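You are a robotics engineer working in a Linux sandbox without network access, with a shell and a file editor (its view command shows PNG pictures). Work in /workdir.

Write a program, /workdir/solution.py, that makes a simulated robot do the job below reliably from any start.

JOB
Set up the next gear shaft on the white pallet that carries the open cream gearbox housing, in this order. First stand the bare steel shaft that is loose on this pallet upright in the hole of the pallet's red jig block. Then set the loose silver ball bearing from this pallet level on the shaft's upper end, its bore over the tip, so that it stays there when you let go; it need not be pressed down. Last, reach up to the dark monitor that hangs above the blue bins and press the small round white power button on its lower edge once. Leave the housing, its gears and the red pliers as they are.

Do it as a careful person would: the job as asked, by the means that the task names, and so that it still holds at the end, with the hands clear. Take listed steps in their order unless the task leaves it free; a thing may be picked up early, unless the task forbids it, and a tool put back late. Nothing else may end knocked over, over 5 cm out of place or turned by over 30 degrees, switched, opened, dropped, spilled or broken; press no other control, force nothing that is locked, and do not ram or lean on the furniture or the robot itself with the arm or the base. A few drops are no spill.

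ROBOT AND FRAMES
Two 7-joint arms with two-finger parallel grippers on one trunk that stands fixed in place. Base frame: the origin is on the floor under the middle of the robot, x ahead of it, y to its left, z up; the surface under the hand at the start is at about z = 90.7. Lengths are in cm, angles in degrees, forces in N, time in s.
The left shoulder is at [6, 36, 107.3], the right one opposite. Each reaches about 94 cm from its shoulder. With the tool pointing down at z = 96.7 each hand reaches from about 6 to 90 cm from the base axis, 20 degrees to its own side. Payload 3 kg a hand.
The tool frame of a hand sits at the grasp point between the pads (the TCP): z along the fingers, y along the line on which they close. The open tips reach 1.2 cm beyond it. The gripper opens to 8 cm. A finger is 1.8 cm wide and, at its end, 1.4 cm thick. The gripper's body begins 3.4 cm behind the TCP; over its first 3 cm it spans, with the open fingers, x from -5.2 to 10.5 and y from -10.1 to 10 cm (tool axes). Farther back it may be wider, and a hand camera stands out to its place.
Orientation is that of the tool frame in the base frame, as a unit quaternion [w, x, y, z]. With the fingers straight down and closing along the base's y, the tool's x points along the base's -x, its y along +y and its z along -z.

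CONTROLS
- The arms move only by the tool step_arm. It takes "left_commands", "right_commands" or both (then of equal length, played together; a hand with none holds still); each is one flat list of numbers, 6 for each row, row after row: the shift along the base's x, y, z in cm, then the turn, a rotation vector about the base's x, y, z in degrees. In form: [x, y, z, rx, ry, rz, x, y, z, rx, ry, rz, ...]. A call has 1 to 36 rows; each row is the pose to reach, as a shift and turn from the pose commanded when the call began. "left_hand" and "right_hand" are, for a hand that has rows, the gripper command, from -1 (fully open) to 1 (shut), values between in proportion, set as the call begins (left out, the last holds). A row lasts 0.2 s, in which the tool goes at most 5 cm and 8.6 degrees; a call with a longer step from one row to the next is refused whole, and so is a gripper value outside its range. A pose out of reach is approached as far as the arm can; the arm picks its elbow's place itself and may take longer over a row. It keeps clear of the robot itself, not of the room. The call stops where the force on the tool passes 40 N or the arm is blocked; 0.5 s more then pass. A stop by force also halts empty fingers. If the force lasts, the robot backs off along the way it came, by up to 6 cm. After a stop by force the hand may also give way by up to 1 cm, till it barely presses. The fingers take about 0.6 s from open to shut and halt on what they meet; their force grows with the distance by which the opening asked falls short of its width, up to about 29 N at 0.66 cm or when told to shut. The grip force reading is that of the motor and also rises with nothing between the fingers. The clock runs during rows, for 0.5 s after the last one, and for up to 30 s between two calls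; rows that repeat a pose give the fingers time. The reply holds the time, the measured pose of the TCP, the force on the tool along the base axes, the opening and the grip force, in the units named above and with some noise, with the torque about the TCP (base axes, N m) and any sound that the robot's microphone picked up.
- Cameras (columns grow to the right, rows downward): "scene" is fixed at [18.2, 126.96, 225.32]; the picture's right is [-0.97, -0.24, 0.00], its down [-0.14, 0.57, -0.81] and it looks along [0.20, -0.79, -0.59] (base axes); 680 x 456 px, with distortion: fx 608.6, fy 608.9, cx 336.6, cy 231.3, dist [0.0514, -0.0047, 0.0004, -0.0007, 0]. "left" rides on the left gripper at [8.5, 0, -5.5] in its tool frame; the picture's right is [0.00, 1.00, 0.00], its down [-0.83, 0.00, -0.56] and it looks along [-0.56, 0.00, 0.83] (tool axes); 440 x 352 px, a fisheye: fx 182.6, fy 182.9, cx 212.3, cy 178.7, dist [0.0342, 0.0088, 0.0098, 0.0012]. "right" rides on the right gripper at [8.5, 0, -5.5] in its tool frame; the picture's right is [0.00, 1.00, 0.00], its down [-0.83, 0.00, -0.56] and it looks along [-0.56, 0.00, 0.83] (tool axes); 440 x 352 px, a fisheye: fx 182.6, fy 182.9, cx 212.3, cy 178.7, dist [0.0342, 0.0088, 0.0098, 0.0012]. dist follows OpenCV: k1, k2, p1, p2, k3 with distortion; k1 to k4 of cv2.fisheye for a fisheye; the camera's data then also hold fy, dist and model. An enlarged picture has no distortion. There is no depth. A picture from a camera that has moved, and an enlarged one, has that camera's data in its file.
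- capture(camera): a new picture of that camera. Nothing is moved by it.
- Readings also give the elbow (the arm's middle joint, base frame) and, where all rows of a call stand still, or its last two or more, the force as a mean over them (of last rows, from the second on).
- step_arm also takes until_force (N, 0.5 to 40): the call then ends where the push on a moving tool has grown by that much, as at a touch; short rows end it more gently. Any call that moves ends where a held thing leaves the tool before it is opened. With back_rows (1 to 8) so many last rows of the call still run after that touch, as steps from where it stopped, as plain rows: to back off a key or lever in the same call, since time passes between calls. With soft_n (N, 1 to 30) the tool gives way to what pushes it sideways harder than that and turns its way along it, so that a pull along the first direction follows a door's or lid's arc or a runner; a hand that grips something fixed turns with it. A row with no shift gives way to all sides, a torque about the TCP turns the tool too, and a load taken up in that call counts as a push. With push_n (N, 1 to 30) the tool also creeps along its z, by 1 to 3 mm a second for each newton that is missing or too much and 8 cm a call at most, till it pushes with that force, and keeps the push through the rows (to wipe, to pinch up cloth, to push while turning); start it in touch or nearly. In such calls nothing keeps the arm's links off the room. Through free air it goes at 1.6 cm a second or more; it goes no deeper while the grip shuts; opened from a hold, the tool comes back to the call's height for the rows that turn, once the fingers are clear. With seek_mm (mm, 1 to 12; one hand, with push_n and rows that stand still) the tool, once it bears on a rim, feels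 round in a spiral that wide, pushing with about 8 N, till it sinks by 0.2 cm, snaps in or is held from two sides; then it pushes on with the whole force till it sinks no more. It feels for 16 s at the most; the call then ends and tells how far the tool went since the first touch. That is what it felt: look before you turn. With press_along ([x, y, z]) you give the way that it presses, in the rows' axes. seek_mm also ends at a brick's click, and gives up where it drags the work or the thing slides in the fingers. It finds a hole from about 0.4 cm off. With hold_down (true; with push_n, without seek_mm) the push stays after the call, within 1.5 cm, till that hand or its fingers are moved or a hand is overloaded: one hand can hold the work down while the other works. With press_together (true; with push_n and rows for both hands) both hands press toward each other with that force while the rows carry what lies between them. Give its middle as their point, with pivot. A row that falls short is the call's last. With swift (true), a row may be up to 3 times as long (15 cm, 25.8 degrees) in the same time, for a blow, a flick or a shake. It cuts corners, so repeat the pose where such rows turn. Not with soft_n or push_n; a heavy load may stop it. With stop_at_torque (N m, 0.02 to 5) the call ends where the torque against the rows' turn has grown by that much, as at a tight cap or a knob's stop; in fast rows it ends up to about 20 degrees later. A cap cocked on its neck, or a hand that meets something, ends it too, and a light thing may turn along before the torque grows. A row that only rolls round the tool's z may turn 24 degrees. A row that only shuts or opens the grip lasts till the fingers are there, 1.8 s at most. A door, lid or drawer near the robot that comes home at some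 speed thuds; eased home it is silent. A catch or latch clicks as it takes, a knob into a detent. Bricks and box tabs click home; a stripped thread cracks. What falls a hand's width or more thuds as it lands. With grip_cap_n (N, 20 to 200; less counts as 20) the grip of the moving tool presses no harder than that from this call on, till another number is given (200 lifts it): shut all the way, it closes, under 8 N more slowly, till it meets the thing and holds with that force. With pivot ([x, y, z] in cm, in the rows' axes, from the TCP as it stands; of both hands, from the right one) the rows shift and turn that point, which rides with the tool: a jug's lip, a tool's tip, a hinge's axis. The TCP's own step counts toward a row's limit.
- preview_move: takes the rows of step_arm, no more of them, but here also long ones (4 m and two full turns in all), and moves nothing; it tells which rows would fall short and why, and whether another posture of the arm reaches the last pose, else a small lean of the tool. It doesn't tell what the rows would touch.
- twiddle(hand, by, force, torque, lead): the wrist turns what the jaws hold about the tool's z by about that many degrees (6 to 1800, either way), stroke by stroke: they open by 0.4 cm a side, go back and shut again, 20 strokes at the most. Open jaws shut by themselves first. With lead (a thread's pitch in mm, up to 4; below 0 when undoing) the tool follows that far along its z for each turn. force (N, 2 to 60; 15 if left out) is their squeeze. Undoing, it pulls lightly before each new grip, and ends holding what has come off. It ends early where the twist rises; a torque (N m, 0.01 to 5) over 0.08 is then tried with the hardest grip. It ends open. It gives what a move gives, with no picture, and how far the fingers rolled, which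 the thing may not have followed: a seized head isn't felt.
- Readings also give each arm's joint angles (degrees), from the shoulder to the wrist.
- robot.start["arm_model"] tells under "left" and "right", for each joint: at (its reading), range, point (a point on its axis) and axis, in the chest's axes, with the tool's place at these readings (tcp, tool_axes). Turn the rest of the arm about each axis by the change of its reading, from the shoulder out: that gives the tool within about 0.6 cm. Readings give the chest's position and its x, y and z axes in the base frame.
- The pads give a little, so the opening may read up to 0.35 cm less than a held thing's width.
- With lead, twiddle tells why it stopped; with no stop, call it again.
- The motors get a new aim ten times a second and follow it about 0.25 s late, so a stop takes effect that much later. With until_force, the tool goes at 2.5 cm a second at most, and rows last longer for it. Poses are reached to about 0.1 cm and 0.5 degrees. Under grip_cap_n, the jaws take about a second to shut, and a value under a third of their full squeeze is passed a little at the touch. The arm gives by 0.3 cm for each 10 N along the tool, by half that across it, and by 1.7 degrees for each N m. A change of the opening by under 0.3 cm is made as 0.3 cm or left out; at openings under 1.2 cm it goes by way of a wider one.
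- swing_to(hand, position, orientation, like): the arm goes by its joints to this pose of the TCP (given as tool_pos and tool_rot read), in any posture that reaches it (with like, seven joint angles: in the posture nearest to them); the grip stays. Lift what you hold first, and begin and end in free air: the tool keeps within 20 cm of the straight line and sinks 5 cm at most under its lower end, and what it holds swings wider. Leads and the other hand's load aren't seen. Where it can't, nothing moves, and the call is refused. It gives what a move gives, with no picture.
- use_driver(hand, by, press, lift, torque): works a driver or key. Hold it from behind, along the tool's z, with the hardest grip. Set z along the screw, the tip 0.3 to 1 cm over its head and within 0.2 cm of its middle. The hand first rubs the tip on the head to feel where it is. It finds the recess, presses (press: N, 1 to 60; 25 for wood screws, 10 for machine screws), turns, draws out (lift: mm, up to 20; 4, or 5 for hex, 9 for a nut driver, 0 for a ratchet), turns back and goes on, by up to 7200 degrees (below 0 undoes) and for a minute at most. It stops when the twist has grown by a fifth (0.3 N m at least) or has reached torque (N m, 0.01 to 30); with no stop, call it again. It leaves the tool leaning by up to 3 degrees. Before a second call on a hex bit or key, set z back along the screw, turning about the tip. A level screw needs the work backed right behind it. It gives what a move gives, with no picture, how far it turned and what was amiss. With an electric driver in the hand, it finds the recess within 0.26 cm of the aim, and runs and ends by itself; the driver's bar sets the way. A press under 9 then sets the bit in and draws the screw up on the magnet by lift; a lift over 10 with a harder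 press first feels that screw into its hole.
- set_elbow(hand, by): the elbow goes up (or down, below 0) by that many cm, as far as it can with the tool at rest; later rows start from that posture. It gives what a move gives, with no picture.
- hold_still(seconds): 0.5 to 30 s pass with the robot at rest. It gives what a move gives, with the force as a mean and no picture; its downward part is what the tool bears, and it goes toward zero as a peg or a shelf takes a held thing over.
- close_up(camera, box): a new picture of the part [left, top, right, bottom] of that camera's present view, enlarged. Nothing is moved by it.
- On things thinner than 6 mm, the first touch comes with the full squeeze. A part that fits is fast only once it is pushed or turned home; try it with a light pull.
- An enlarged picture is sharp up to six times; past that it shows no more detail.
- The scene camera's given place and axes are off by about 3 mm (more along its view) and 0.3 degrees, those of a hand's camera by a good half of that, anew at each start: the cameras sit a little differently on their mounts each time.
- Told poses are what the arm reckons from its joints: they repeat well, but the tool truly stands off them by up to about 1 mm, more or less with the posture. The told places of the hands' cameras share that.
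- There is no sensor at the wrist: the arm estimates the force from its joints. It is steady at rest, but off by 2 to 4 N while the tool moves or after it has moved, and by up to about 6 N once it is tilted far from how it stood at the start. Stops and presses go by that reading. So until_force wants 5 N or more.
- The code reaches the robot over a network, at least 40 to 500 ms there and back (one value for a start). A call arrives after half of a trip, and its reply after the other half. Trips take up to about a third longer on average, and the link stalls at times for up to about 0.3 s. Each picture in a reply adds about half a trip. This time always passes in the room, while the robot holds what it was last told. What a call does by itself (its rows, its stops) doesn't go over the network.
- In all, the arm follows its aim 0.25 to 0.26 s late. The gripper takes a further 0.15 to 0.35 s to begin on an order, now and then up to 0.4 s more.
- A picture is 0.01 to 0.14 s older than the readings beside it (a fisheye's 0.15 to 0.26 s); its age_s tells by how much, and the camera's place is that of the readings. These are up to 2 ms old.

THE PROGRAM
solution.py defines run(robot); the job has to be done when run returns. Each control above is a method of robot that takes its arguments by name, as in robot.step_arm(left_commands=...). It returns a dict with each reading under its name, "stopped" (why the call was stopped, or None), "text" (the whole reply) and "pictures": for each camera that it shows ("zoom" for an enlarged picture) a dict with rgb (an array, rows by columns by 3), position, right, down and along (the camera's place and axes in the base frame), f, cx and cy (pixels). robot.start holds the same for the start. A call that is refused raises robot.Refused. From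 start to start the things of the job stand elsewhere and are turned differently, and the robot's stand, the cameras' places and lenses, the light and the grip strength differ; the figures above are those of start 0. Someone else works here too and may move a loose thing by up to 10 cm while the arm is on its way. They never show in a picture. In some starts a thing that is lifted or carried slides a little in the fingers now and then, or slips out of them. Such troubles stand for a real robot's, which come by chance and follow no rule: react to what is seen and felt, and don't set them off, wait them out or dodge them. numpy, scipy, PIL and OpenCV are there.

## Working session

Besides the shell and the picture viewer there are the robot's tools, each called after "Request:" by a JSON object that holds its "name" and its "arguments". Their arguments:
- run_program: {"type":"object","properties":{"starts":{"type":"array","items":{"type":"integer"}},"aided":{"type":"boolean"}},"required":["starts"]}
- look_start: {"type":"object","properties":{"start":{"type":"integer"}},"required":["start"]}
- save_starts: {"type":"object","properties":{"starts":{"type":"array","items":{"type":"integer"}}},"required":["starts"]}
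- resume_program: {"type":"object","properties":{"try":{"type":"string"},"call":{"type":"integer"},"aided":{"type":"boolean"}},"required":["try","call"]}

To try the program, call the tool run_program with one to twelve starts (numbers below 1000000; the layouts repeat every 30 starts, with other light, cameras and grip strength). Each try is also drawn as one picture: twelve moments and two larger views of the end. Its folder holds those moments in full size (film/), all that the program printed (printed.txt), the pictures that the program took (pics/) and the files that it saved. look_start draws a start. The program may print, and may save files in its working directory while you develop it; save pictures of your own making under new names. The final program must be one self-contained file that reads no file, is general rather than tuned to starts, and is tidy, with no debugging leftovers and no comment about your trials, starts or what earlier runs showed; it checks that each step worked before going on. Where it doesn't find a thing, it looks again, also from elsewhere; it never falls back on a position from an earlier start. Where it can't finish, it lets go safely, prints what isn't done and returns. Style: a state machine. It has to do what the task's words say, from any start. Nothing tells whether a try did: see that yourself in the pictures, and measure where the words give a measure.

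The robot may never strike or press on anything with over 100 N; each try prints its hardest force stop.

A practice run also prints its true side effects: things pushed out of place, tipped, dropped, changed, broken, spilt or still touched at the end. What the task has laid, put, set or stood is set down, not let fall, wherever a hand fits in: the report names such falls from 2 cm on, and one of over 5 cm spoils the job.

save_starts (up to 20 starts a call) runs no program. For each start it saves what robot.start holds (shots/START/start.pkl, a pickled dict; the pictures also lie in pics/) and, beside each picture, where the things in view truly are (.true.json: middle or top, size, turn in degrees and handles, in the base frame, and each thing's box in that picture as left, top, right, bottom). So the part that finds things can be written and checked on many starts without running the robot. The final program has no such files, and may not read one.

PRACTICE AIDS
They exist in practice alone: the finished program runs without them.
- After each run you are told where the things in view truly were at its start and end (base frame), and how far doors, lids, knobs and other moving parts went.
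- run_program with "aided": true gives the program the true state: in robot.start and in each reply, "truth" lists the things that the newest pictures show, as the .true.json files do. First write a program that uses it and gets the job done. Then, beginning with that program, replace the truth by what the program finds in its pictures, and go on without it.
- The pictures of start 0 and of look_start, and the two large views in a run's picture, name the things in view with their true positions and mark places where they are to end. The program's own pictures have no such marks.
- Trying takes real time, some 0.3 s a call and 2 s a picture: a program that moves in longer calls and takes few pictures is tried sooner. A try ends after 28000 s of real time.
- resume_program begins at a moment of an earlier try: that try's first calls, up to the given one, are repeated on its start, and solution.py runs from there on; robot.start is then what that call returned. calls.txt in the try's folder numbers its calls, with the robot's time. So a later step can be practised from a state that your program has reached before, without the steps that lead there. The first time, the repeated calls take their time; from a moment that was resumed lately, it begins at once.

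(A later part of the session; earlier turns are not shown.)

```bash
cd /workdir && cat src/a_head.py src/d_hand.py src/e_clear.py
```

```text
"""Stand the steel shaft in the red jig, set the bearing on its tip, press the monitor's power button.

Things are found by fitting edge models of the parts to enlarged hand-camera pictures.
Lengths are in cm, angles in degrees and forces in N; places are in the robot's base frame.
"""
import itertools
from collections import namedtuple
from enum import Enum

import cv2
import numpy as np
from scipy import ndimage
from scipy.spatial import cKDTree
from scipy.spatial.transform import Rotation

UP = np.array([0.0, 0.0, 1.0])

# The work station. These only tell where to look first; every place that is acted on is measured.
WORK_AREA = np.array([46.0, -1.0, 92.0])
MONITOR_FROM_PALLET = np.array([30.0, 0.0, 55.0])

# The parts. A profile lists radius and height.
SHAFT_PROFILE = [(0.69, 0.0), (0.69, 2.8), (0.965, 3.08), (0.965, 4.47), (1.375, 4.471), (1.445, 4.54), (1.445, 8.415),
                 (1.375, 8.485), (0.965, 8.486), (0.965, 9.86), (0.69, 10.22), (0.69, 10.72), (0.635, 10.78)]
SHAFT_LENGTH = 10.78
SHAFT_WIDTH = 2.89
SHAFT_SEAT = 9.89  # the height on the shaft at which the bearing comes to rest
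BEARING_PROFILE = [(1.0, 1.34), (1.06, 1.4), (1.31, 1.4), (1.36, 1.31), (1.97, 1.3), (2.05, 1.4), (2.26, 1.4), (2.35, 1.31)]
BEARING_WIDTH = 4.7
BEARING_HEIGHT = 1.4
JIG_SIZE = (9.3, 8.2, 3.7)
HOLE_RADIUS = 0.84
HOLE_DEPTH = 2.9
PALLET_SIZE = (38.2, 35.0)
PALLET_CHAMFER = 3.6
HOUSING_HEIGHT = 7.8
BUTTON_RADIUS = 0.6


# ---------------------------------------------------------------- geometry

Pose = namedtuple("Pose", "origin axes")  # the columns of axes are the thing's own x, y and z


def unit(v):
    return v / np.linalg.norm(v, axis=-1, keepdims=True)


def turn(axis, angle):
    return Rotation.from_euler(axis, angle, degrees=True).as_matrix()


def azimuth(v):
    return float(np.degrees(np.arctan2(v[1], v[0])))


def angle_between(a, b):
    return float(np.degrees(np.arccos(np.clip(unit(a) @ unit(b), -1, 1))))


def angle_off(a, b):
    """The angle of the turn that takes one pose's axes into another's."""
    return float(np.degrees(Rotation.from_matrix(a.axes @ b.axes.T).magnitude()))


def flat_distance(a, b):
    return float(np.linalg.norm((a - b)[:2]))


def upright(origin, yaw=0.0):
    return Pose(np.array(origin, float), turn("z", yaw))


def to_world(pose, points):
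    return np.asarray(points, float) @ pose.axes.T + pose.origin


def to_local(pose, points):
    return (np.asarray(points, float) - pose.origin) @ pose.axes


def along(pose, height):
    """The point at this height on a thing's own axis."""
    return pose.origin + height * pose.axes[:, 2]


def lean(pose):
    return angle_between(pose.axes[:, 2], UP)


def aligning(start, end):
    """The smallest rotation that takes one direction into another."""
    return Rotation.from_rotvec(unit(np.cross(start, end) + 1e-12) * np.radians(angle_between(start, end))).as_matrix()


def meeting_point(starts, directions):
    """The point nearest to all of these lines, and how far the farthest passes from it."""
    across = np.eye(3) - directions[:, :, None] * directions[:, None, :]
    point = np.linalg.solve(across.sum(0), np.einsum("nij,nj->i", across, starts))
    return point, np.linalg.norm(np.cross(point - starts, directions), axis=1).max()


def shifted(pose, shift):
    return Pose(pose.origin + shift, pose.axes)


def compose(outer, inner):
    return Pose(to_world(outer, inner.origin), outer.axes @ inner.axes)


def relative(outer, pose):
    return Pose(to_local(outer, pose.origin), outer.axes.T @ pose.axes)


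# ---------------------------------------------------------------- the arms

TOOL_DOWN = np.diag([-1.0, 1.0, -1.0])
FINGER_TIP = 1.2  # how far the fingers reach beyond the TCP
FULL_OPENING = 8.0
FULL_STRETCH = 70.0  # from the shoulder to the wrist
WRIST_RANGE = 145.0  # the yaw that the wrist gives to either side of its middle
TOUCH = 7.0


class Setback(Exception):
    """A step did not work out; the text says how."""


def tool_pose(position, yaw=0.0, pitch=0.0):
    """Fingers down with the camera looking along the yaw; the pitch raises the fingers in that direction."""
    return Pose(np.array(position, float), turn("z", yaw) @ turn("y", -pitch) @ TOOL_DOWN)


class Hand:
    """One arm with its gripper and its camera."""

    def __init__(self, robot, side):
        self.robot, self.side = robot, side
        self.outward = 1.0 if side == "left" else -1.0
        self.shoulder = np.array(robot.start["chest position"]) + [6.0, 36.0 * self.outward, 0.0]
        self.rest = tool_pose(self.shoulder + [38.0, 2.0 * self.outward, 14.0])
        self.note(robot.start)
        self.aim = self.pose  # the pose that the arm was last told; it rests a hair off it
        self.first_joints = list(self.joints)
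        self.lens = robot.start["pictures"][side]
        self.camera = relative(self.pose, camera_pose(self.lens))
        self.mount = np.zeros(6)
        self.calibrated = False

    def note(self, reply):
        w, x, y, z = reply[self.side + "_tool_rot"]
        self.pose = Pose(np.array(reply[self.side + "_tool_pos"], float), Rotation.from_quat([x, y, z, w]).as_matrix())
        self.opening = reply[self.side + "_opening"]
        self.joints = reply[self.side + "_joint angles"]
        self.stopped = reply["stopped"]

    def stretch(self, pose):
        """How far the wrist has to be from the shoulder for this pose."""
        x, y, z = to_local(pose, self.shoulder)
        return float(np.hypot(np.hypot(x, y) - 8.8, z + 21.0))

    def middle_yaw(self, point):
        """The yaw at which the wrist is in the middle of its range when the tool is at this point."""
        return azimuth(point - self.shoulder) - 45.0 * self.outward

    def yaw_and_tilt(self, pose):
        _, _, z, w = Rotation.from_matrix(pose.axes @ TOOL_DOWN.T).as_quat()
        middle = self.middle_yaw(pose.origin)
        yaw = middle + (2 * np.degrees(np.arctan2(z, w)) - middle + 180) % 360 - 180
        return yaw, Rotation.from_matrix(turn("z", -yaw) @ pose.axes @ TOOL_DOWN.T).as_rotvec()

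    def twist(self, pose):
        """How far this pose turns the wrist from its middle."""
        return abs(self.yaw_and_tilt(pose)[0] - self.middle_yaw(pose.origin))

    def reaches(self, pose):
        return self.stretch(pose) <= FULL_STRETCH and self.twist(pose) <= WRIST_RANGE

    def route(self, start, goal, stride):
        """Poses from start to goal, a row apart, that turn the wrist the way its range allows."""
        (yaw, tilt), (last_yaw, last_tilt) = self.yaw_and_tilt(start), self.yaw_and_tilt(goal)
        swing = abs(last_yaw - yaw) + np.degrees(np.linalg.norm(last_tilt - tilt))
        count = int(np.ceil(max(np.linalg.norm(goal.origin - start.origin) / stride, swing / 7.0, 1e-3)))
        return [Pose(start.origin + share * (goal.origin - start.origin),
                     turn("z", yaw + share * (last_yaw - yaw))
                     @ Rotation.from_rotvec(tilt + share * (last_tilt - tilt)).as_matrix() @ TOOL_DOWN)
                for share in np.arange(1, count + 1) / count]

    def step(self, poses, **options):
        turns = Rotation.from_matrix([pose.axes @ self.aim.axes.T for pose in poses]).as_rotvec(degrees=True)
        rows = np.hstack([[pose.origin - self.aim.origin for pose in poses], turns])
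        self.note(self.robot.step_arm(**{self.side + "_commands": rows.ravel().tolist()}, **options))
        goal, now = poses[-1], self.pose
        self.aim = Pose(np.where(np.abs(goal.origin - now.origin) < 0.14, goal.origin, now.origin),
                        goal.axes if angle_off(goal, now) < 0.8 else now.axes)

    def miss(self, pose):
        """How far the tool is from a pose; three degrees count as a centimetre."""
        return max(np.linalg.norm(pose.origin - self.pose.origin), angle_off(pose, self.pose) / 3)

    def follow(self, poses, **options):
        """Goes through the poses and comes to rest at the last."""
        poses = poses + poses[-1:] * 2
        for first in range(0, len(poses), 24):
            leg = poses[first:first + 24]
            self.step(leg, **options)
            if self.stopped or self.miss(leg[-1]) > 0.5:
                raise Setback(f"the {self.side} hand fell short: {self.stopped or 'out of reach'}")

    def move(self, goal, stride=4.0, **options):
        self.follow(self.route(self.aim, goal, stride), **options)

    def creep(self, goal):
        """A slow move close to things, which stops at a touch."""
        self.move(goal, 0.5, until_force=TOUCH)

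    def feel_towards(self, goal):
        """Moves slowly until the tool or its load touches something, at most to the goal."""
        stride = max(0.25, np.linalg.norm(goal.origin - self.aim.origin) / 20)
        self.step(self.route(self.aim, goal, stride) + [goal] * 2, until_force=TOUCH)

    def resume_first_posture(self):
        """Swings the arm into the posture most like its first one that has the tool where it is."""
        x, y, z, w = Rotation.from_matrix(self.aim.axes).as_quat().tolist()
        self.note(self.robot.swing_to(hand=self.side, position=self.aim.origin.tolist(), orientation=[w, x, y, z],
                                      like=self.first_joints))
        self.aim = self.pose

    def settle(self, **options):
        """Gives the fingers time to come to rest."""
        self.step([self.aim] * 7, **options)

    def set_opening(self, opening):
        self.settle(**{self.side + "_hand": 1.0 - 2.0 * opening / FULL_OPENING})

    def viewpoint(self, target, yaw, distance, slant, pitch=0.0):
        """A pose in reach from which the camera sees the target at this distance and slant from the vertical."""
        axes = tool_pose(target, yaw, pitch).axes
        pose = Pose(target + distance * (turn("z", yaw) @ turn("y", -slant) @ UP) - axes @ self.camera.origin, axes)
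        while self.stretch(pose) > FULL_STRETCH - 1.0:
            pose = shifted(pose, 0.5 * unit((self.shoulder - pose.origin) * [1, 1, 0]))
        return pose

    def look(self, target, radius):
        """An enlarged picture of the ball of this radius round the target."""
        x, y, z = sight = to_local(compose(self.pose, self.camera), target)
        off_axis = min(np.arctan2(np.hypot(x, y), z), 1.3)
        distorted = off_axis * (1 + np.dot(self.lens["dist"], off_axis ** np.array([2, 4, 6, 8])))
        middle = np.array([self.lens["cx"], self.lens["cy"]]) + self.lens["f"] * distorted * unit(sight[:2] + 1e-9)
        half = int(np.clip(self.lens["f"] * np.arctan2(radius, np.linalg.norm(sight)), 30, 115))
        left, top = np.clip(middle - half, 0, np.array(self.lens["rgb"].shape[1::-1]) - 2 * half).astype(int).tolist()
        reply = self.robot.close_up(camera=self.side, box=[left, top, left + 2 * half, top + 2 * half])
        return View(reply["pictures"]["zoom"], self.mount)


# ---------------------------------------------------------------- keeping clear
# A block is the lowest and the highest corner of a box in a thing's own frame.

HAND_BLOCKS = [([-2, -10.1, -5], [2, 10.1, -3.4]), ([-3.1, -10.1, -11], [3.1, 10.1, -5]),  # body
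               ([-5.2, -2, -8], [-2.9, 2, -4.3]), ([7.3, -1.6, -7.7], [10.7, 1.6, -4.6]),  # fittings and camera
               ([3, -0.6, -10], [7.3, 0.6, -6.5])]
WRIST_BLOCKS = [([-4.5, -4.5, -17], [4.5, 4.5, -11]), ([-7, -7, -28], [7, 7, -17])]
HOUSING_BLOCKS = [([-5.5, -11.1, -7.8], [5.5, 11.1, 0]), ([-6.7, -8.5, -4], [6.7, 4.8, 0]),  # case
                  ([-5.1, -7.7, 0], [5.1, 3.7, 2.4]), ([-1.5, -3.4, 0], [1.5, 6, 4.7]),  # bearings and gears
                  ([6.7, -6.1, -0.8], [9.1, -4.5, 0.8]), ([-9.1, 0.5, -0.8], [-6.7, 2.1, 0.8])]  # shaft ends
STATION_BLOCKS = [([19.3, -90, -9], [40, 90, 1.4]), ([-25, -90, -9], [-19.3, 90, 1.4]),  # rails, in the pallet's frame
                  ([35, -90, -9], [60, 90, 90]), ([22, -30, 52], [40, 27, 90])]  # shelves and monitor
JIG_BLOCKS = [([-JIG_SIZE[0] / 2, -JIG_SIZE[1] / 2, -JIG_SIZE[2]], [JIG_SIZE[0] / 2, JIG_SIZE[1] / 2, 0])]
SHAFT_BLOCKS = [([-0.7, -0.7, 0], [0.7, 0.7, SHAFT_LENGTH]), ([-1.4, -1.4, 4.4], [1.4, 1.4, 8.5])]
BEARING_BLOCKS = [([-2.3, -2.3, 0], [2.3, 2.3, BEARING_HEIGHT])]


def skin(blocks, spacing):
    """Points all over the faces of the blocks."""
    points = []
    for low, high in blocks:
        ticks = [np.linspace(a, b, 1 + int(np.ceil((b - a) / spacing))) for a, b in zip(low, high)]
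        grid = np.stack(np.meshgrid(*ticks), axis=-1).reshape(-1, 3)
        points.append(grid[(np.isclose(grid, low) | np.isclose(grid, high)).any(axis=1)])
    return np.vstack(points)


HAND_SKIN = np.vstack([skin(HAND_BLOCKS, 1.3), skin(WRIST_BLOCKS, 3.0)])


def finger_skin(opening):
    finger = skin([([-0.9, 0, -1], [0.9, 1.4, FINGER_TIP]), ([-1.05, 0.6, -3.4], [1.05, 2.6, -1.6])], 0.6) + [0, opening / 2, 0]
    return np.vstack([finger, finger * [1, -1, 1]])


def gaps(points, obstacles):
    """How far each point is from the obstacles, which are poses with their blocks; below 0 inside."""
    gap = np.inf
    for pose, blocks in obstacles:
        local = to_local(pose, points)
        for low, high in blocks:
            beyond = np.maximum(low - local, local - high)
            gap = np.minimum(gap, np.linalg.norm(np.maximum(beyond, 0), axis=-1) + np.minimum(beyond.max(axis=-1), 0))
    return gap


def clearance(points, obstacles):
    return gaps(points, obstacles).min()
```

```bash
cd /workdir && sed -n 1,300p src/f_job.py
```

```text
# ---------------------------------------------------------------- the job

class Part(namedtuple("Part", "name edges placed_edges blocks width length grips slant base_edges seat mouth hover")):
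    """A thing to be placed.

    grips: pitches of the tool against the part, each with the TCP's height on it, in order of preference
    slant: the slant from which it is best looked at
    seat:  its height in the end, in the frame of its base, which is the thing it is put in or on
    mouth: how far above the seat it may first touch the base
    hover: how far above the seat it leaves the base in view
    """

    def middle(self, pose):
        return along(pose, self.length / 2)


SHAFT = Part("shaft", shaft_edges, seated_shaft_edges, SHAFT_BLOCKS, SHAFT_WIDTH, SHAFT_LENGTH,
             grips=[(0, 7.9), (-20, 7.7), (20, 7.7), (45, 6.9), (-65, 6.9)], slant=27,
             base_edges=jig_edges, seat=-HOLE_DEPTH, mouth=HOLE_DEPTH, hover=HOLE_DEPTH + 3.0)
BEARING = Part("bearing", bearing_edges, bearing_edges, BEARING_BLOCKS, BEARING_WIDTH, BEARING_HEIGHT,
               grips=[(0, 1.2), (-20, 1.2), (20, 1.2), (-35, 1.2), (35, 1.2), (-65, 0.7)], slant=12,
               base_edges=seated_shaft_edges, seat=SHAFT_SEAT, mouth=SHAFT_LENGTH - SHAFT_SEAT, hover=4.6)

STEPS = ["stand the shaft in the jig", "set the bearing on the shaft", "press the monitor's power button"]
SURE = 0.6  # the support from which a fit to close pictures is trusted
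LIKELY = 0.45  # the same for a wide picture
GRIP_PLAY = 1.6  # how much wider than the part the fingers are opened
APPROACH = 6.5  # the height from which the fingers come down on a part
MONITOR_PITCH = 80.0  # with the fingers raised much more, the arm drops its elbow towards the pallet
MAX_SETBACKS = 7  # in a row
MAX_PICKS = 20  # of one part


class State(Enum):
    SURVEY = "survey"
    FIND_PART = "find_part"
    PICK_PART = "pick_part"
    PLACE_PART = "place_part"
    CHECK_PART = "check_part"
    FIND_BUTTON = "find_button"
    CHECK_SCREEN = "check_screen"
    PRESS_BUTTON = "press_button"
    RECOVER = "recover"
    GIVE_UP = "give_up"
    PARK = "park"
    END = None


class Job:
    """The state machine. Each state is a method that returns the next state or raises a Setback."""

    def __init__(self, robot):
        self.robot = robot
        self.hands = [Hand(robot, "right"), Hand(robot, "left")]
        self.hand = self.hands[0]
        self.steps_done = self.setbacks = self.picks = 0
        self.failed_grasps = []
        self.pallet = self.housing = self.jig = self.button = None
        self.places = {}  # the pose of each part that has been seen and is not in the hand, by name
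        self.clutter = np.zeros((0, 3))
        self.load = None  # the pose of the held part in the tool's frame
        self.taken_from = None
        self.dark_glow = None  # the screen's glow before the press

    def run(self):
        state = State.SURVEY
        while state is not State.END:
            try:
                state = getattr(self, state.value)()
            except (Setback, self.robot.Refused) as trouble:
                self.note_setback(trouble)
                state = {State.GIVE_UP: State.PARK, State.PARK: State.END}.get(state, State.RECOVER)
            if (self.setbacks > MAX_SETBACKS or self.picks > MAX_PICKS) and state not in (State.PARK, State.END):
                state = State.GIVE_UP
        for step in STEPS[self.steps_done:]:
            print("Not done:", step)

    def note_setback(self, trouble):
        print(f"Setback: {trouble}.")
        self.setbacks += 1

    @property
    def part(self):
        return (SHAFT, BEARING, None, None)[self.steps_done]

    @property
    def base(self):
        return self.jig if self.part is SHAFT else self.places[SHAFT.name]

    # ------------------------------------------------------------ states

    def survey(self):
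        """Finds the pallet by its housing, and the jig on it."""
        for hand in self.hands:
            hand.move(hand.rest)
        for back, aside in ((0, 0), (0, -14), (0, 14), (6, 0)):
            self.hand.move(tool_pose(WORK_AREA + [-back, aside, 34], pitch=-10))
            view = self.hand.look(WORK_AREA + [0, aside, 0], 30)
            housing = spot_housing(view)
            if housing.support < LIKELY:
                continue
            pallet = spot_pallet(view, housing.pose)
            if pallet.support < LIKELY:
                continue
            self.housing, self.pallet = (upright(pose.origin, azimuth(pose.axes[:, 0])) for pose in (housing.pose, pallet.pose))
            self.find_jig(view)
            self.calibrate()
            return State.FIND_PART
        raise Setback("the pallet with the open housing is not in sight")

    def find_part(self):
        """Searches wide pictures for the loose part, and measures it from close by."""
        part = self.part
        self.unwind_arm()
        self.places.pop(part.name, None)
        dismissed = []
        for view in self.overviews():
            self.sees_jig(view)
            for spotted in self.spot_part(view, dismissed):
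                self.take_hand_for(tool_pose(along(spotted, part.length)), tool_pose(along(self.base, part.seat + 8)))
                if self.examine(part.edges, spotted, part.slant):
                    return State.PICK_PART
                dismissed.append(spotted.origin)
        raise Setback(f"the {part.name} is not in sight")

    def pick_part(self):
        """Closes the fingers on the part, looking twice on the way that it is still there, and lifts it."""
        grasp = self.plan_grasp()
        part, hand = self.part, self.hand
        hand.set_opening(part.width + GRIP_PLAY)
        self.travel(shifted(grasp, APPROACH * UP))
        self.confirm_part_unmoved()
        hand.feel_towards(grasp)
        if hand.miss(grasp) > 0.5:
            self.failed_grasps.append(grasp)
            raise Setback(f"the fingers met something on their way to the {part.name}")
        self.confirm_part_unmoved()
        hand.set_opening(0.0)
        if not self.grips_full_width():
            self.failed_grasps.append(grasp)
            hand.set_opening(part.width + GRIP_PLAY)
            raise Setback(f"the fingers did not close on the {part.name}")
        self.taken_from = self.places.pop(part.name)
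        self.load = relative(hand.pose, self.taken_from)
        self.picks, self.setbacks, self.failed_grasps = self.picks + 1, 0, []
        hand.move(shifted(hand.aim, 4.0 * UP), 1.0)
        return State.PLACE_PART

    def place_part(self):
        """Lines the part up over its base, lowers it until it bears, and lets go once it is seen to be home."""
        part, hand = self.part, self.hand
        over_origin = flat_distance(self.look_at_load().origin, self.taken_from.origin) < 1.5
        if over_origin and not self.grips_full_width():
            self.put_back()
            raise Setback(f"the {part.name} has slid to the finger tips")
        self.line_up()
        home = self.plan_placing()
        hand.creep(shifted(home, (part.mouth + 0.5) * UP))
        hand.feel_towards(shifted(home, -0.6 * UP))
        if not hand.stopped or abs(self.look_at_load().origin[2] - along(self.base, part.seat)[2]) > 0.3:
            hand.move(shifted(hand.aim, (home.origin[2] + part.hover - hand.aim.origin[2]) * UP), 1.0)
            raise Setback(f"the {part.name} did not come to bear on its seat")
        self.let_go()
        return State.CHECK_PART

    def check_part(self):
        """Looks whether the part stands where it belongs with the hand away."""
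        part = self.part
        seat = upright(along(self.base, part.seat))
        if not self.examine(part.placed_edges, seat, 30):
            self.note_setback(f"the {part.name} is not on its seat")
            return State.FIND_PART
        pose = self.places[part.name]
        if lean(pose) > 5 or flat_distance(pose.origin, seat.origin) > 0.35 or abs(pose.origin[2] - seat.origin[2]) > 0.45:
            self.note_setback(f"the {part.name} does not sit right")
            return State.PICK_PART
        self.steps_done += 1
        self.setbacks, self.picks, self.taken_from = 0, 0, None
        return State.FIND_PART if self.part else State.FIND_BUTTON

    def find_button(self):
        """Searches the monitor's lower edge for the button, and measures it from several sides."""
        self.change_hand(self.hands[0])
        hand = self.hand
        self.travel(self.ready_pose())
        self.unwind_arm()
        hand.set_opening(FULL_OPENING)
        for yaw, aside in ((0, 0), (-15, 0), (15, 0), (0, 14), (0, -14)):
            target = self.pallet.origin + MONITOR_FROM_PALLET + [0, aside, 0]
            hand.move(hand.viewpoint(target, yaw, 33, 120, MONITOR_PITCH))
            spotted = spot_button(hand.look(target, 15), target)
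            if spotted.support >= SURE and self.measure_button(spotted.pose):
                return State.CHECK_SCREEN
        raise Setback("the power button is not in sight")

    def check_screen(self):
        """The screen lights up when the press has taken."""
        hand, screen = self.hand, to_world(self.button, [0, 5, 0])
        hand.move(hand.viewpoint(screen, 0, 24, 116, MONITOR_PITCH))
        glow = screen_glow(hand.look(screen, 9), self.button)
        if self.dark_glow is None:
            self.dark_glow = glow
        elif glow > 2 * self.dark_glow:
            self.steps_done += 1
            return State.PARK
        else:
            self.note_setback("the screen is still dark")
        return State.PRESS_BUTTON

    def press_button(self):
        """Pushes the button and backs off in the same move."""
        hand = self.hand
        hand.move(self.poking_pose(8.0))
        hand.move(self.poking_pose(3.0), 1.5)
        hand.creep(self.poking_pose(0.6))
        gaps = [*np.arange(0.6, -0.9, -0.1), 0.6, 2.1]
        hand.step([self.poking_pose(gap) for gap in gaps], until_force=TOUCH, back_rows=2)
        hand.move(self.poking_pose(8.0))
        return State.CHECK_SCREEN

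    def recover(self):
        """Picks the job up again after a setback."""
        if self.jig is None or not self.hands[0].calibrated:
            return State.SURVEY
        if self.part is None:
            self.leave_monitor()
            return State.FIND_BUTTON
        self.hand.settle()
        if self.holds():
            return State.PLACE_PART
        self.load = None
        over_base = flat_distance(self.hand.pose.origin, self.base.origin) < 3
        return State.CHECK_PART if over_base and self.taken_from else State.FIND_PART

    def give_up(self):
        self.hand.settle()
        if self.holds():
            self.put_back()
        return State.PARK

    def park(self):
        self.leave_monitor()
        self.rest_hand()
        return State.END

    # ------------------------------------------------------------ looking

    def overviews(self):
        """Wide pictures of the pallet, each from another side."""
        for ahead, twist in ((6, 0), (6, 90), (6, -90), (-6, 0), (12, 0)):
            hand, target = self.hand, to_world(self.pallet, [ahead, 0, 0])
            self.travel(hand.viewpoint(target, hand.middle_yaw(target) + twist, 30, 12))
            yield hand.look(target, 21)

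    def jig_model(self):
        return filled_jig_edges if self.steps_done else jig_edges

    def sees_jig(self, view):
        """Notes the jig's place if this picture shows it."""
        found = spot_jig(view, self.pallet, self.jig_model())
        if found.support >= SURE:
            self.move_jig(found.pose)
        return found.support >= SURE

    def find_jig(self, view):
        if not self.sees_jig(view) and not any(map(self.sees_jig, self.overviews())):
            raise Setback("the jig is not in sight")

    def move_jig(self, pose):
        self.jig = upright(pose.origin, azimuth(pose.axes[:, 0]))
        if self.steps_done:
            self.places[SHAFT.name] = shifted(self.jig, SHAFT.seat * UP)

    def calibrate(self):
        """Finds how the camera sits on the hand, from the jig as seen with the hand turned and pitched both ways."""
        hand, model = self.hand, self.jig_model()
        for _ in range(3):
            views, middle = [], hand.middle_yaw(self.jig.origin)
            for twist, pitch in ((-90, 0), (0, 30), (0, -25), (90, 0)):
                self.travel(hand.viewpoint(self.jig.origin, middle - twist * hand.outward, 22, 15 + 0.7 * pitch, pitch))
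                views.append(hand.look(self.jig.origin, 9))
            found = fit(views, model, self.jig, Freedom(1.0, 0.5, 0.2, 3.0), 0.6, hand.mount)
            if min(support(view, model, found.pose) for view in views) >= SURE:
                hand.mount, hand.calibrated = found.mount, True
                rise = found.pose.origin[2] - JIG_SIZE[2] - self.pallet.origin[2]
                self.pallet = shifted(self.pallet, rise * UP)
                self.housing = shifted(self.housing, (self.pallet.origin[2] + HOUSING_HEIGHT - self.housing.origin[2]) * UP)
                self.move_jig(found.pose)
                return
            self.find_jig(next(self.overviews()))
        raise Setback("the camera cannot be calibrated on the jig")

    def spot_part(self, view, dismissed):
        """Likely poses of the loose part in a wide picture: on the pallet or on the jig, on its end or on its side."""
        part = self.part
        on_side = [axes @ turn("y", 90) for axes in yawed(*range(0, 360, 6))]
        for top, reach in ((self.pallet, 21), (self.jig, 7)):
            for rise, orientations, step in ((0, yawed(0), 0.2), (part.width / 2, on_side, 0.3)):
                guesses = (guess for guess in scan(view, part.edges, shifted(top, rise * UP), reach, orientations, step)
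                           if on_pallet(self.pallet, part.middle(guess), -1.0)
```

```bash
cd /workdir && sed -n 300,560p src/f_job.py
```

```text
                           if on_pallet(self.pallet, part.middle(guess), -1.0)
                           and clearance([part.middle(guess)], self.obstacles()) > 0.3
                           and all(np.linalg.norm(guess.origin - place) > 0.7 for place in dismissed))
                found = best_fit([view], part.edges, itertools.islice(guesses, 10), ON_PALLET, step)
                if found.support >= LIKELY:
                    yield found.pose

    def examine(self, model, guess, slant):
        """Measures the part from two sides, notes its place, and tells whether it was there."""
        part, hand, views = self.part, self.hand, []
        target = part.middle(guess)
        middle = hand.middle_yaw(target)
        first = np.clip(hand.yaw_and_tilt(hand.pose)[0], middle - 120, middle + 120)
        for yaw in (first, first + (90 if first < middle else -90)):
            self.travel(hand.viewpoint(target, yaw, min(22, self.pallet.origin[2] + 27 - target[2]), slant))
            views.append(hand.look(target, 7.5))
        nearby = scan(views[-1], model, upright(guess.origin), 1.2, [guess.axes], 0.1)
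        found, leaning = (best_fit(views, model, [guess] + nearby[:1], freedom) for freedom in (RESTING, FREE))
        if leaning.support > found.support + 0.02:
            found = leaning
        if min(support(view, model, found.pose) for view in views) < LIKELY or found.support < SURE:
            return False
        self.places[part.name] = found.pose
        if part is BEARING:
            self.clutter = np.vstack([clutter_round(view, self.pallet, part.middle(found.pose), 2.9) for view in views])
        return True

    def measure_button(self, guess):
        """Finds the button where the lines of sight from three sides meet, and tells whether it was there."""
        hand, eyes, sights = self.hand, [], []
        for yaw, distance, slant in ((-12, 26, 120), (25, 20, 120), (5, 18, 132)):
            hand.move(hand.viewpoint(guess.origin, yaw, distance, slant, MONITOR_PITCH))
            view = hand.look(guess.origin, 6)
            nearby = scan(view, button_edges, guess, 2.4, [guess.axes], 0.1)
            seen = best_fit([view], button_edges, [guess] + nearby[:1], Freedom(1.0, 1.0, 3.0, 3.0), 0.2)
            if seen.support < SURE:
                return False
            eyes.append(view.camera.origin)
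            sights.append(unit(seen.pose.origin - view.camera.origin))
            guess = seen.pose
        middle, spread = meeting_point(np.array(eyes), np.array(sights))
        if spread > 0.3:
            return False
        self.button = Pose(middle, guess.axes)
        return True

    def confirm_part_unmoved(self):
        """Checks as much of the part as other things leave in sight."""
        part, pose = self.part, self.places[self.part.name]
        view = self.hand.look(part.middle(pose), 6.5)
        edges = part.placed_edges(to_local(pose, view.camera.origin))
        sights = np.linspace(to_world(pose, edges[:, :3]), view.camera.origin, 30)
        in_sight = gaps(sights, self.obstacles(part)).min(axis=0) > 0.1
        if in_sight.mean() < 0.3:
            return
        seen = fit([view], lambda eye: edges[in_sight], pose, STANDING, 0.15)
        if seen.support < SURE or flat_distance(part.middle(seen.pose), part.middle(pose)) > 0.35:
            raise Setback(f"the {part.name} is no longer where it was seen")

    def measure_load(self, view):
        """Finds the held part in a picture, even if it has slid or swung between the pads, and returns its pose."""
        part, tool = self.part, self.hand.pose
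        if not self.holds():
            raise Setback(f"the {part.name} has left the fingers")

        def is_gripped(pose):
            return clearance([along(tool, 0.3)], [(pose, part.blocks)]) < 1.2

        expected = compose(tool, self.load)
        fits = [fit([view], part.placed_edges, expected, FREE, 0.15)]
        if fits[0].support < 0.72:
            between_pads = Pose(expected.origin, tool.axes @ turn("x", 90))
            swings = [tool.axes @ turn("y", angle) @ self.load.axes for angle in range(-48, 49, 6)]
            guesses = scan(view, part.placed_edges, between_pads, 1.2 + 0.5 * part.length, swings, 0.15)
            fits += [fit([view], part.placed_edges, guess, FREE, 0.2) for guess in itertools.islice(filter(is_gripped, guesses), 10)]
        found = best(found for found in fits if is_gripped(found.pose))
        if found.support < SURE:
            raise Setback(f"the {part.name} cannot be made out between the fingers")
        self.load = relative(tool, found.pose)
        return found.pose

    def look_at_load(self):
        return self.measure_load(self.hand.look(along(compose(self.hand.pose, self.load), 0.7 * self.part.length), 7))

    # ------------------------------------------------------------ moving

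    def holds(self):
        return self.load is not None and self.hand.opening > 1.0

    def grips_full_width(self):
        return abs(self.hand.opening - self.part.width) < 0.45

    def obstacles(self, without=None):
        things = [(self.pallet, STATION_BLOCKS), (self.housing, HOUSING_BLOCKS), (self.jig, JIG_BLOCKS)]
        things += [(self.places.get(part.name), part.blocks) for part in (SHAFT, BEARING) if part is not without]
        return [(pose, blocks) for pose, blocks in things if pose is not None]

    def clear_way(self, goal):
        """Poses that lead straight to the goal, or else over the lowest level at which hand and load stay clear."""
        hand, obstacles = self.hand, self.obstacles()
        points, stride = np.vstack([HAND_SKIN, finger_skin(hand.opening)]), 4.0
        if self.load is not None:
            points, stride = np.vstack([points, to_world(self.load, skin(self.part.blocks, 1.0))]), 2.0

        def is_clear(start, end):
            swept = np.vstack([to_world(pose, points) for pose in [start] + hand.route(start, end, 2.0)])
            return clearance(swept, obstacles) > 1.3 and swept[:, 2].min() > self.pallet.origin[2] + 2.5

        if is_clear(hand.aim, goal):
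            return hand.route(hand.aim, goal, stride)
        low, high = sorted([hand.aim.origin[2], goal.origin[2]])
        for level in np.concatenate([np.linspace(high, low, 4), high + np.arange(1, 20, 1.5)]):
            start, end = (shifted(pose, (level - pose.origin[2]) * UP) for pose in (hand.aim, goal))
            if is_clear(start, end):
                return hand.route(hand.aim, start, 1.5) + [start] + hand.route(start, end, stride) + [end] + hand.route(end, goal, 1.5)
        return None

    def travel(self, goal):
        way = self.clear_way(goal)
        if way is None:
            raise Setback("there is no clear way")
        self.hand.follow(way)

    def ready_pose(self):
        """Over the pallet, and far enough back for the wrist to rise past the monitor."""
        return tool_pose(self.pallet.origin + [0, 8 * self.hand.outward, 25])

    def unwind_arm(self):
        """Restores the arm's posture if its upper joints have drifted towards their ends."""
        if max(abs(self.hand.joints[0]), abs(self.hand.joints[2])) > 100:
            self.travel(self.ready_pose())
            self.hand.resume_first_posture()

    def rest_hand(self):
        if self.pallet is not None and self.hand.miss(self.hand.rest) > 2:
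            self.travel(self.ready_pose())
        self.hand.move(self.hand.rest)

    def change_hand(self, hand):
        if hand is not self.hand:
            self.rest_hand()
            self.hand = hand
            hand.move(self.ready_pose())
        if not hand.calibrated:
            self.calibrate()

    def take_hand_for(self, *poses):
        """Changes hands if the one at work would have to stretch for these poses and the other less so."""
        def stretch(hand):
            return max(hand.stretch(pose) for pose in poses)

        self.change_hand(min(self.hands, key=stretch) if stretch(self.hand) > FULL_STRETCH - 5 else self.hand)

    def grasps(self, hand):
        """Poses of this hand on the part, first those that leave the most room with the least pitch."""
        part, pose = self.part, self.places[self.part.name]
        fingers, obstacles, floor = finger_skin(part.width + GRIP_PLAY), self.obstacles(part), self.pallet.origin[2]
        clutter = cKDTree(self.clutter[:, :2])
        options = []
        for (pitch, height), spin in itertools.product(part.grips, range(0, 360, 5)):
            grasp = compose(pose, tool_pose(height * UP, spin, pitch))
            lift = max(0.0, floor + 0.25 - to_world(grasp, fingers)[:, 2].min())
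            grasp = shifted(grasp, lift * UP)
            tips, body = to_world(grasp, fingers), to_world(grasp, HAND_SKIN)
            if lift > 0.65 or body[:, 2].min() < floor + 0.6 or not hand.reaches(shifted(grasp, APPROACH * UP)):
                continue
            room = clearance(np.vstack([points + rise * UP for points in (tips, body) for rise in (0, 3)]), obstacles)
            if room < 0.15:
                continue
            low = tips[tips[:, 2] < floor + 1.6]
            if len(low) and clutter.n:
                room = min(room, clutter.query(low[:, :2])[0].min())
            failures = sum(abs(grasp.axes[:, 1] @ failed.axes[:, 1]) > 0.9 for failed in self.failed_grasps)
            options.append((min(room, 1.5) - abs(pitch) / 30 - hand.twist(grasp) / 1000 - failures, grasp))
        return [grasp for _, grasp in sorted(options, key=lambda option: -option[0])]

    def plan_grasp(self):
        """The best grasp to which there is a clear way; the other hand takes over if only it has room."""
        part, grasps = self.part, self.grasps(self.hand)
        other = next(hand for hand in self.hands if hand is not self.hand)
        if not grasps and self.grasps(other):
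            self.change_hand(other)
            if self.examine(part.edges, self.places[part.name], part.slant):
                grasps = self.grasps(other)
        for grasp in grasps[:20]:
            if self.clear_way(shifted(grasp, APPROACH * UP)):
                return grasp
        raise Setback(f"there is no room to grasp the {part.name}")

    def plan_placing(self):
        """The tool's pose that has the held part upright on its seat, turned as little as leaves room."""
        part, hand = self.part, self.hand
        points = np.vstack([HAND_SKIN, finger_skin(part.width + GRIP_PLAY)])
        obstacles = self.obstacles(SHAFT)
        level = aligning(hand.pose.axes @ self.load.axes[:, 2], UP) @ hand.pose.axes
        for needed in (1.5, 0.4):
            for spin in sorted(range(-180, 180, 10), key=abs):
                axes = turn("z", spin) @ level
                home = Pose(along(self.base, part.seat) - axes @ self.load.origin, axes)
                hover = shifted(home, part.hover * UP)
                if hand.reaches(hover) and clearance(to_world(home, points), obstacles) > needed and self.clear_way(hover):
                    return home
        raise Setback(f"there is no room to set the {part.name} down")

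    def line_up(self):
        """Hovers over the base until one picture shows both it and the held part where they are thought to be."""
        part, hand = self.part, self.hand
        for _ in range(5):
            self.travel(shifted(self.plan_placing(), part.hover * UP))
            mouth = along(self.base, part.seat + part.mouth)
            view = hand.look((mouth + hand.pose.origin) / 2 + (1.5 if part is SHAFT else -1.0) * UP, 8)
            held = self.measure_load(view)
            base = fit([view], part.base_edges, self.base, ON_PALLET if part is SHAFT else Freedom(1.0, 0.1, 1.0, 1.0), 0.25)
            if base.support < LIKELY:
                self.find_jig(view)
                continue
            if part is SHAFT:
                self.move_jig(base.pose)
            else:
                self.places[SHAFT.name] = base.pose
            if lean(held) < 2 and flat_distance(held.origin, along(self.base, part.seat)) < 0.5:
                return
        raise Setback(f"the {part.name} cannot be lined up")

    def put_back(self):
        """Sets the held part down where it was taken from."""
        spot = compose(self.taken_from, relative(self.load, upright([0, 0, 0])))
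        if flat_distance(spot.origin, self.hand.aim.origin) > 1.5:
            self.travel(shifted(spot, 3.0 * UP))
        self.hand.feel_towards(shifted(spot, -0.5 * UP))
        self.let_go()

    def let_go(self):
        part, hand = self.part, self.hand
        hand.set_opening(part.width + GRIP_PLAY)
        self.places[part.name], self.load = compose(hand.pose, self.load), None
        hand.move(shifted(hand.aim, APPROACH * UP), 1.0)

    def poking_pose(self, gap):
        """The right tool's pose with one corner of an open finger this far before the button.

        The tool is slanted both ways, since a flat finger tip makes the button rattle and switch twice.
        """
        axes = tool_pose(self.button.origin, azimuth(-self.button.axes[:, 2]) + 30, 68).axes @ turn("z", 65)
        return Pose(along(self.button, gap) - axes @ [-0.85, FULL_OPENING / 2 + 1.35, FINGER_TIP], axes)

    def leave_monitor(self):
        hand = self.hand
        if self.part is None and angle_between(hand.pose.axes[:, 2], -UP) > 50:
            hand.move(shifted(hand.aim, -6 * hand.aim.axes[:, 2]), 2.0)
            hand.move(tool_pose(self.ready_pose().origin + [4, 0, 18], pitch=60))
            hand.move(self.ready_pose())


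def run(robot):
    Job(robot).run()
```

```bash
cd /workdir && cat lg.py; ls runs/025_start65 | head -80; cat runs/025_start65/printed.txt; grep -n -i "met some\|Setback\|stopped" runs/025_start65/log.txt | head -20
```

```text
import sys,re
R='runs/%s/log.txt'%sys.argv[1]; a=int(sys.argv[2]); b=int(sys.argv[3]); n=0
for l in open(R):
    m=re.match(r'\s+(\d+) (t=|look)',l)
    if m: n=int(m.group(1))
    if a<=n<=b and 'look' not in l:
        l=re.sub(r'elbow \[.*?\] q \[.*?\]','',l); l=re.sub(r'array|; the commanded pose is now the measured one','',l); l=re.sub(r'\s+',' ',l); l=re.sub(r"\['stopped.*",'',l)
        print(l[:190])
calls.txt
film
film.png
fit01_housing.jpg
fit02_pallet.jpg
fit03_jig.jpg
fit04_jig.jpg
fit05_jig.jpg
fit06_shaft.jpg
fit07_shaft.jpg
fit08_shaft.jpg
fit09_<l.jpg
fit10_<l.jpg
fit11_seated_shaft.jpg
fit12_seated_shaft.jpg
fit13_jig.jpg
fit14_seated_shaft.jpg
fit15_seated_shaft.jpg
fit16_seated_shaft.jpg
fit17_seated_shaft.jpg
fit18_seated_shaft.jpg
fit19_seated_shaft.jpg
fit20_seated_shaft.jpg
fit21_seated_shaft.jpg
fit22_seated_shaft.jpg
fit23_seated_shaft.jpg
fit24_seated_shaft.jpg
fit25_seated_shaft.jpg
fit26_seated_shaft.jpg
fit27_filled_jig.jpg
fit28_bearing.jpg
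fit29_filled_jig.jpg
fit30_bearing.jpg
fit31_bearing.jpg
fit32_<l.jpg
fit33_filled_jig.jpg
fit34_bearing.jpg
fit35_bearing.jpg
fit36_bearing.jpg
fit37_<l.jpg
fit38_<l.jpg
fit39_bearing.jpg
fit40_bearing.jpg
fit41_seated_shaft.jpg
fit42_bearing.jpg
fit43_bearing.jpg
fit44_bearing.jpg
fit45_button.jpg
fit46_button.jpg
fit47_button.jpg
fit48_button.jpg
log.txt
pics
printed.txt
solution.py
Setback: the fingers met something on their way to the bearing.
57:    30 t=62.4 r [ 64.75   1.81 100.85] yaw 30 tilt 0.4 open 2.86 F [-2.1, 0.3, 1.0] elbow [ 28 -28 130] q [ 11  33  28  86 -17  66  12] stopped in row 16 (right hand): the force on the tool changed by as much as was asked; the commanded pose now lies on the row's line, as far along as the tool got ["stopped in row 16 (right hand): the force on the tool changed by as much as was asked; the commanded pose now lies on the row's line, as far along as the tool got"]
112:    58 t=122.5 l [63.97 14.37 94.59] yaw -115 tilt 0.5 open 6.29 F [0.3, -3.3, 2.7] elbow [ 25  35 134] q [ -9  23  31 111 -15  50 -85] stopped in row 19 (left hand): the force on the tool changed by as much as was asked; the commanded pose now lies on the row's line, as far along as the tool got ["stopped in row 19 (left hand): the force on the tool changed by as much as was asked; the commanded pose now lies on the row's line, as far along as the tool got"]
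113:PRINT Setback: the fingers met something on their way to the bearing.
151:    77 t=167.5 l [ 64.73   1.56 104.22] yaw -125 tilt 0.7 open 4.64 F [2.5, -3.1, 2.6] elbow [ 27  31 131] q [  0  30  38  88 -20  70 -83] stopped in row 9 (left hand): the force on the tool changed by as much as was asked; the commanded pose now lies on the row's line, as far along as the tool got ["stopped in row 9 (left hand): the force on the tool changed by as much as was asked; the commanded pose now lies on the row's line, as far along as the tool got"]
```

```bash
cd /workdir && cat src/z_debug.py
```

```text
# ---- dev only
import builtins, time as _time, traceback as _tb
_LOG = open('log.txt', 'w')
np.set_printoptions(precision=2, suppress=True, linewidth=200)
def log(*a): builtins.print(*a, file=_LOG, flush=True)
def print(*a): log('PRINT', *a); builtins.print(*a)
_truth = {}
def _tr(r):
    for t in r.get('truth', []) or []:
        if t['name'] in ('steel shaft', "near jig's hole", 'ball bearing', 'monitor power button'):
            new = (t.get('centre', t.get('top')), t.get('tilt'))
            if _truth.get(t['name']) != new: log('      TRUTH', t['name'], *new)
            _truth[t['name']] = new
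_n = [0]
_note = Hand.note
def note(self, r):
    _note(self, r)
    y, t = self.yaw_and_tilt(self.pose)
    extra = [l for l in r['text'].split('\n') if not l.startswith(('left_', 'right_', 'chest', 'clock', 'left joints', 'right joints'))] if r is not self.robot.start else ''
    log('   ', _n[0], 't=%.1f' % r['clock'], self.side[0], self.pose.origin, 'yaw %.0f tilt %.1f' % (y, np.degrees(np.linalg.norm(t))), 'open', self.opening, 'F', r[self.side + '_contact_force'], 'elbow', np.round(r[self.side + '_elbow']).astype(int), 'q', np.round(r[self.side + '_joint angles']).astype(int), r['stopped'] or '', extra or '')
Hand.note = note
_step = Hand.step
def step(self, *a, **k):
    _n[0] += 1; _step(self, *a, **k)
Hand.step = step
_depth = [0]; _pics = [0]
def _draw(views, model, f, tag):
    if f.pose is None: return
    ims = []
    for view in views:
        im = np.clip(view.rgb, 0, 255).astype(np.uint8)[:, :, ::-1].copy()
        for u, v in view.edges(model, f.pose)[1]:
            if abs(u) < 2000 and abs(v) < 2000: cv2.circle(im, (int(round(u * 16)), int(round(v * 16))), 8, (0, 255, 0), -1, cv2.LINE_AA, 4)
        ims.append(im)
    _pics[0] += 1
    cv2.imwrite('fit%02d_%s.jpg' % (_pics[0], model.__name__[:-6]), np.hstack(ims))
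def _wrap(name):
    f0 = globals()[name]
    def f(views, model, *a, **k):
        _depth[0] += 1
        try: r = f0(views, model, *a, **k)
        finally: _depth[0] -= 1
        if not _depth[0]:
            if DRAW: _draw(views, model, r, name)
            log('      fit%02d' % _pics[0], model.__name__, len(views), None if r.pose is None else (r.pose.origin, 'lean %.1f' % lean(r.pose)), 'support %.2f' % r.support, [round(support(v, model, r.pose), 2) for v in views] if len(views) > 1 and r.pose is not None else '', '' if r.mount is None else (r.mount[:3], np.degrees(r.mount[3:])))
        return r
    globals()[name] = f
DRAW = True
_wrap('fit'); _wrap('best_fit')
def _wrapm(name):
    f0 = getattr(Job, name)
    def f(self, *a, **k):
        log('STATE' if name in [s.value for s in State] else '  >', name, self.part and self.part.name); t = _time.process_time()
        r = f0(self, *a, **k)
        if isinstance(r, Pose): log('  <', name, r.origin, 'yaw %.0f' % self.hand.yaw_and_tilt(r)[0], 'tilt %.0f' % angle_between(r.axes[:, 2], -UP), 'load', None if self.load is None else (self.load.origin, self.load.axes[:, 2]), '%.1fs' % (_time.process_time() - t))
        return r
    setattr(Job, name, f)
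for _m in [s.value for s in State if s.value] + ['calibrate', 'plan_grasp', 'measure_load', 'find_jig']: _wrapm(_m)
class _R:
    def __init__(s, r): s.r = r; s.start = r.start; s.Refused = r.Refused; _tr(r.start)
    def __getattr__(s, k): return getattr(s.r, k)
    def close_up(s, **k):
        _n[0] += 1; r = s.r.close_up(**k); log('   ', _n[0], 'look'); _tr(r); return r
def run(robot):
    try: Job(_R(robot)).run()
    except Exception:
        log(_tb.format_exc()); raise
```

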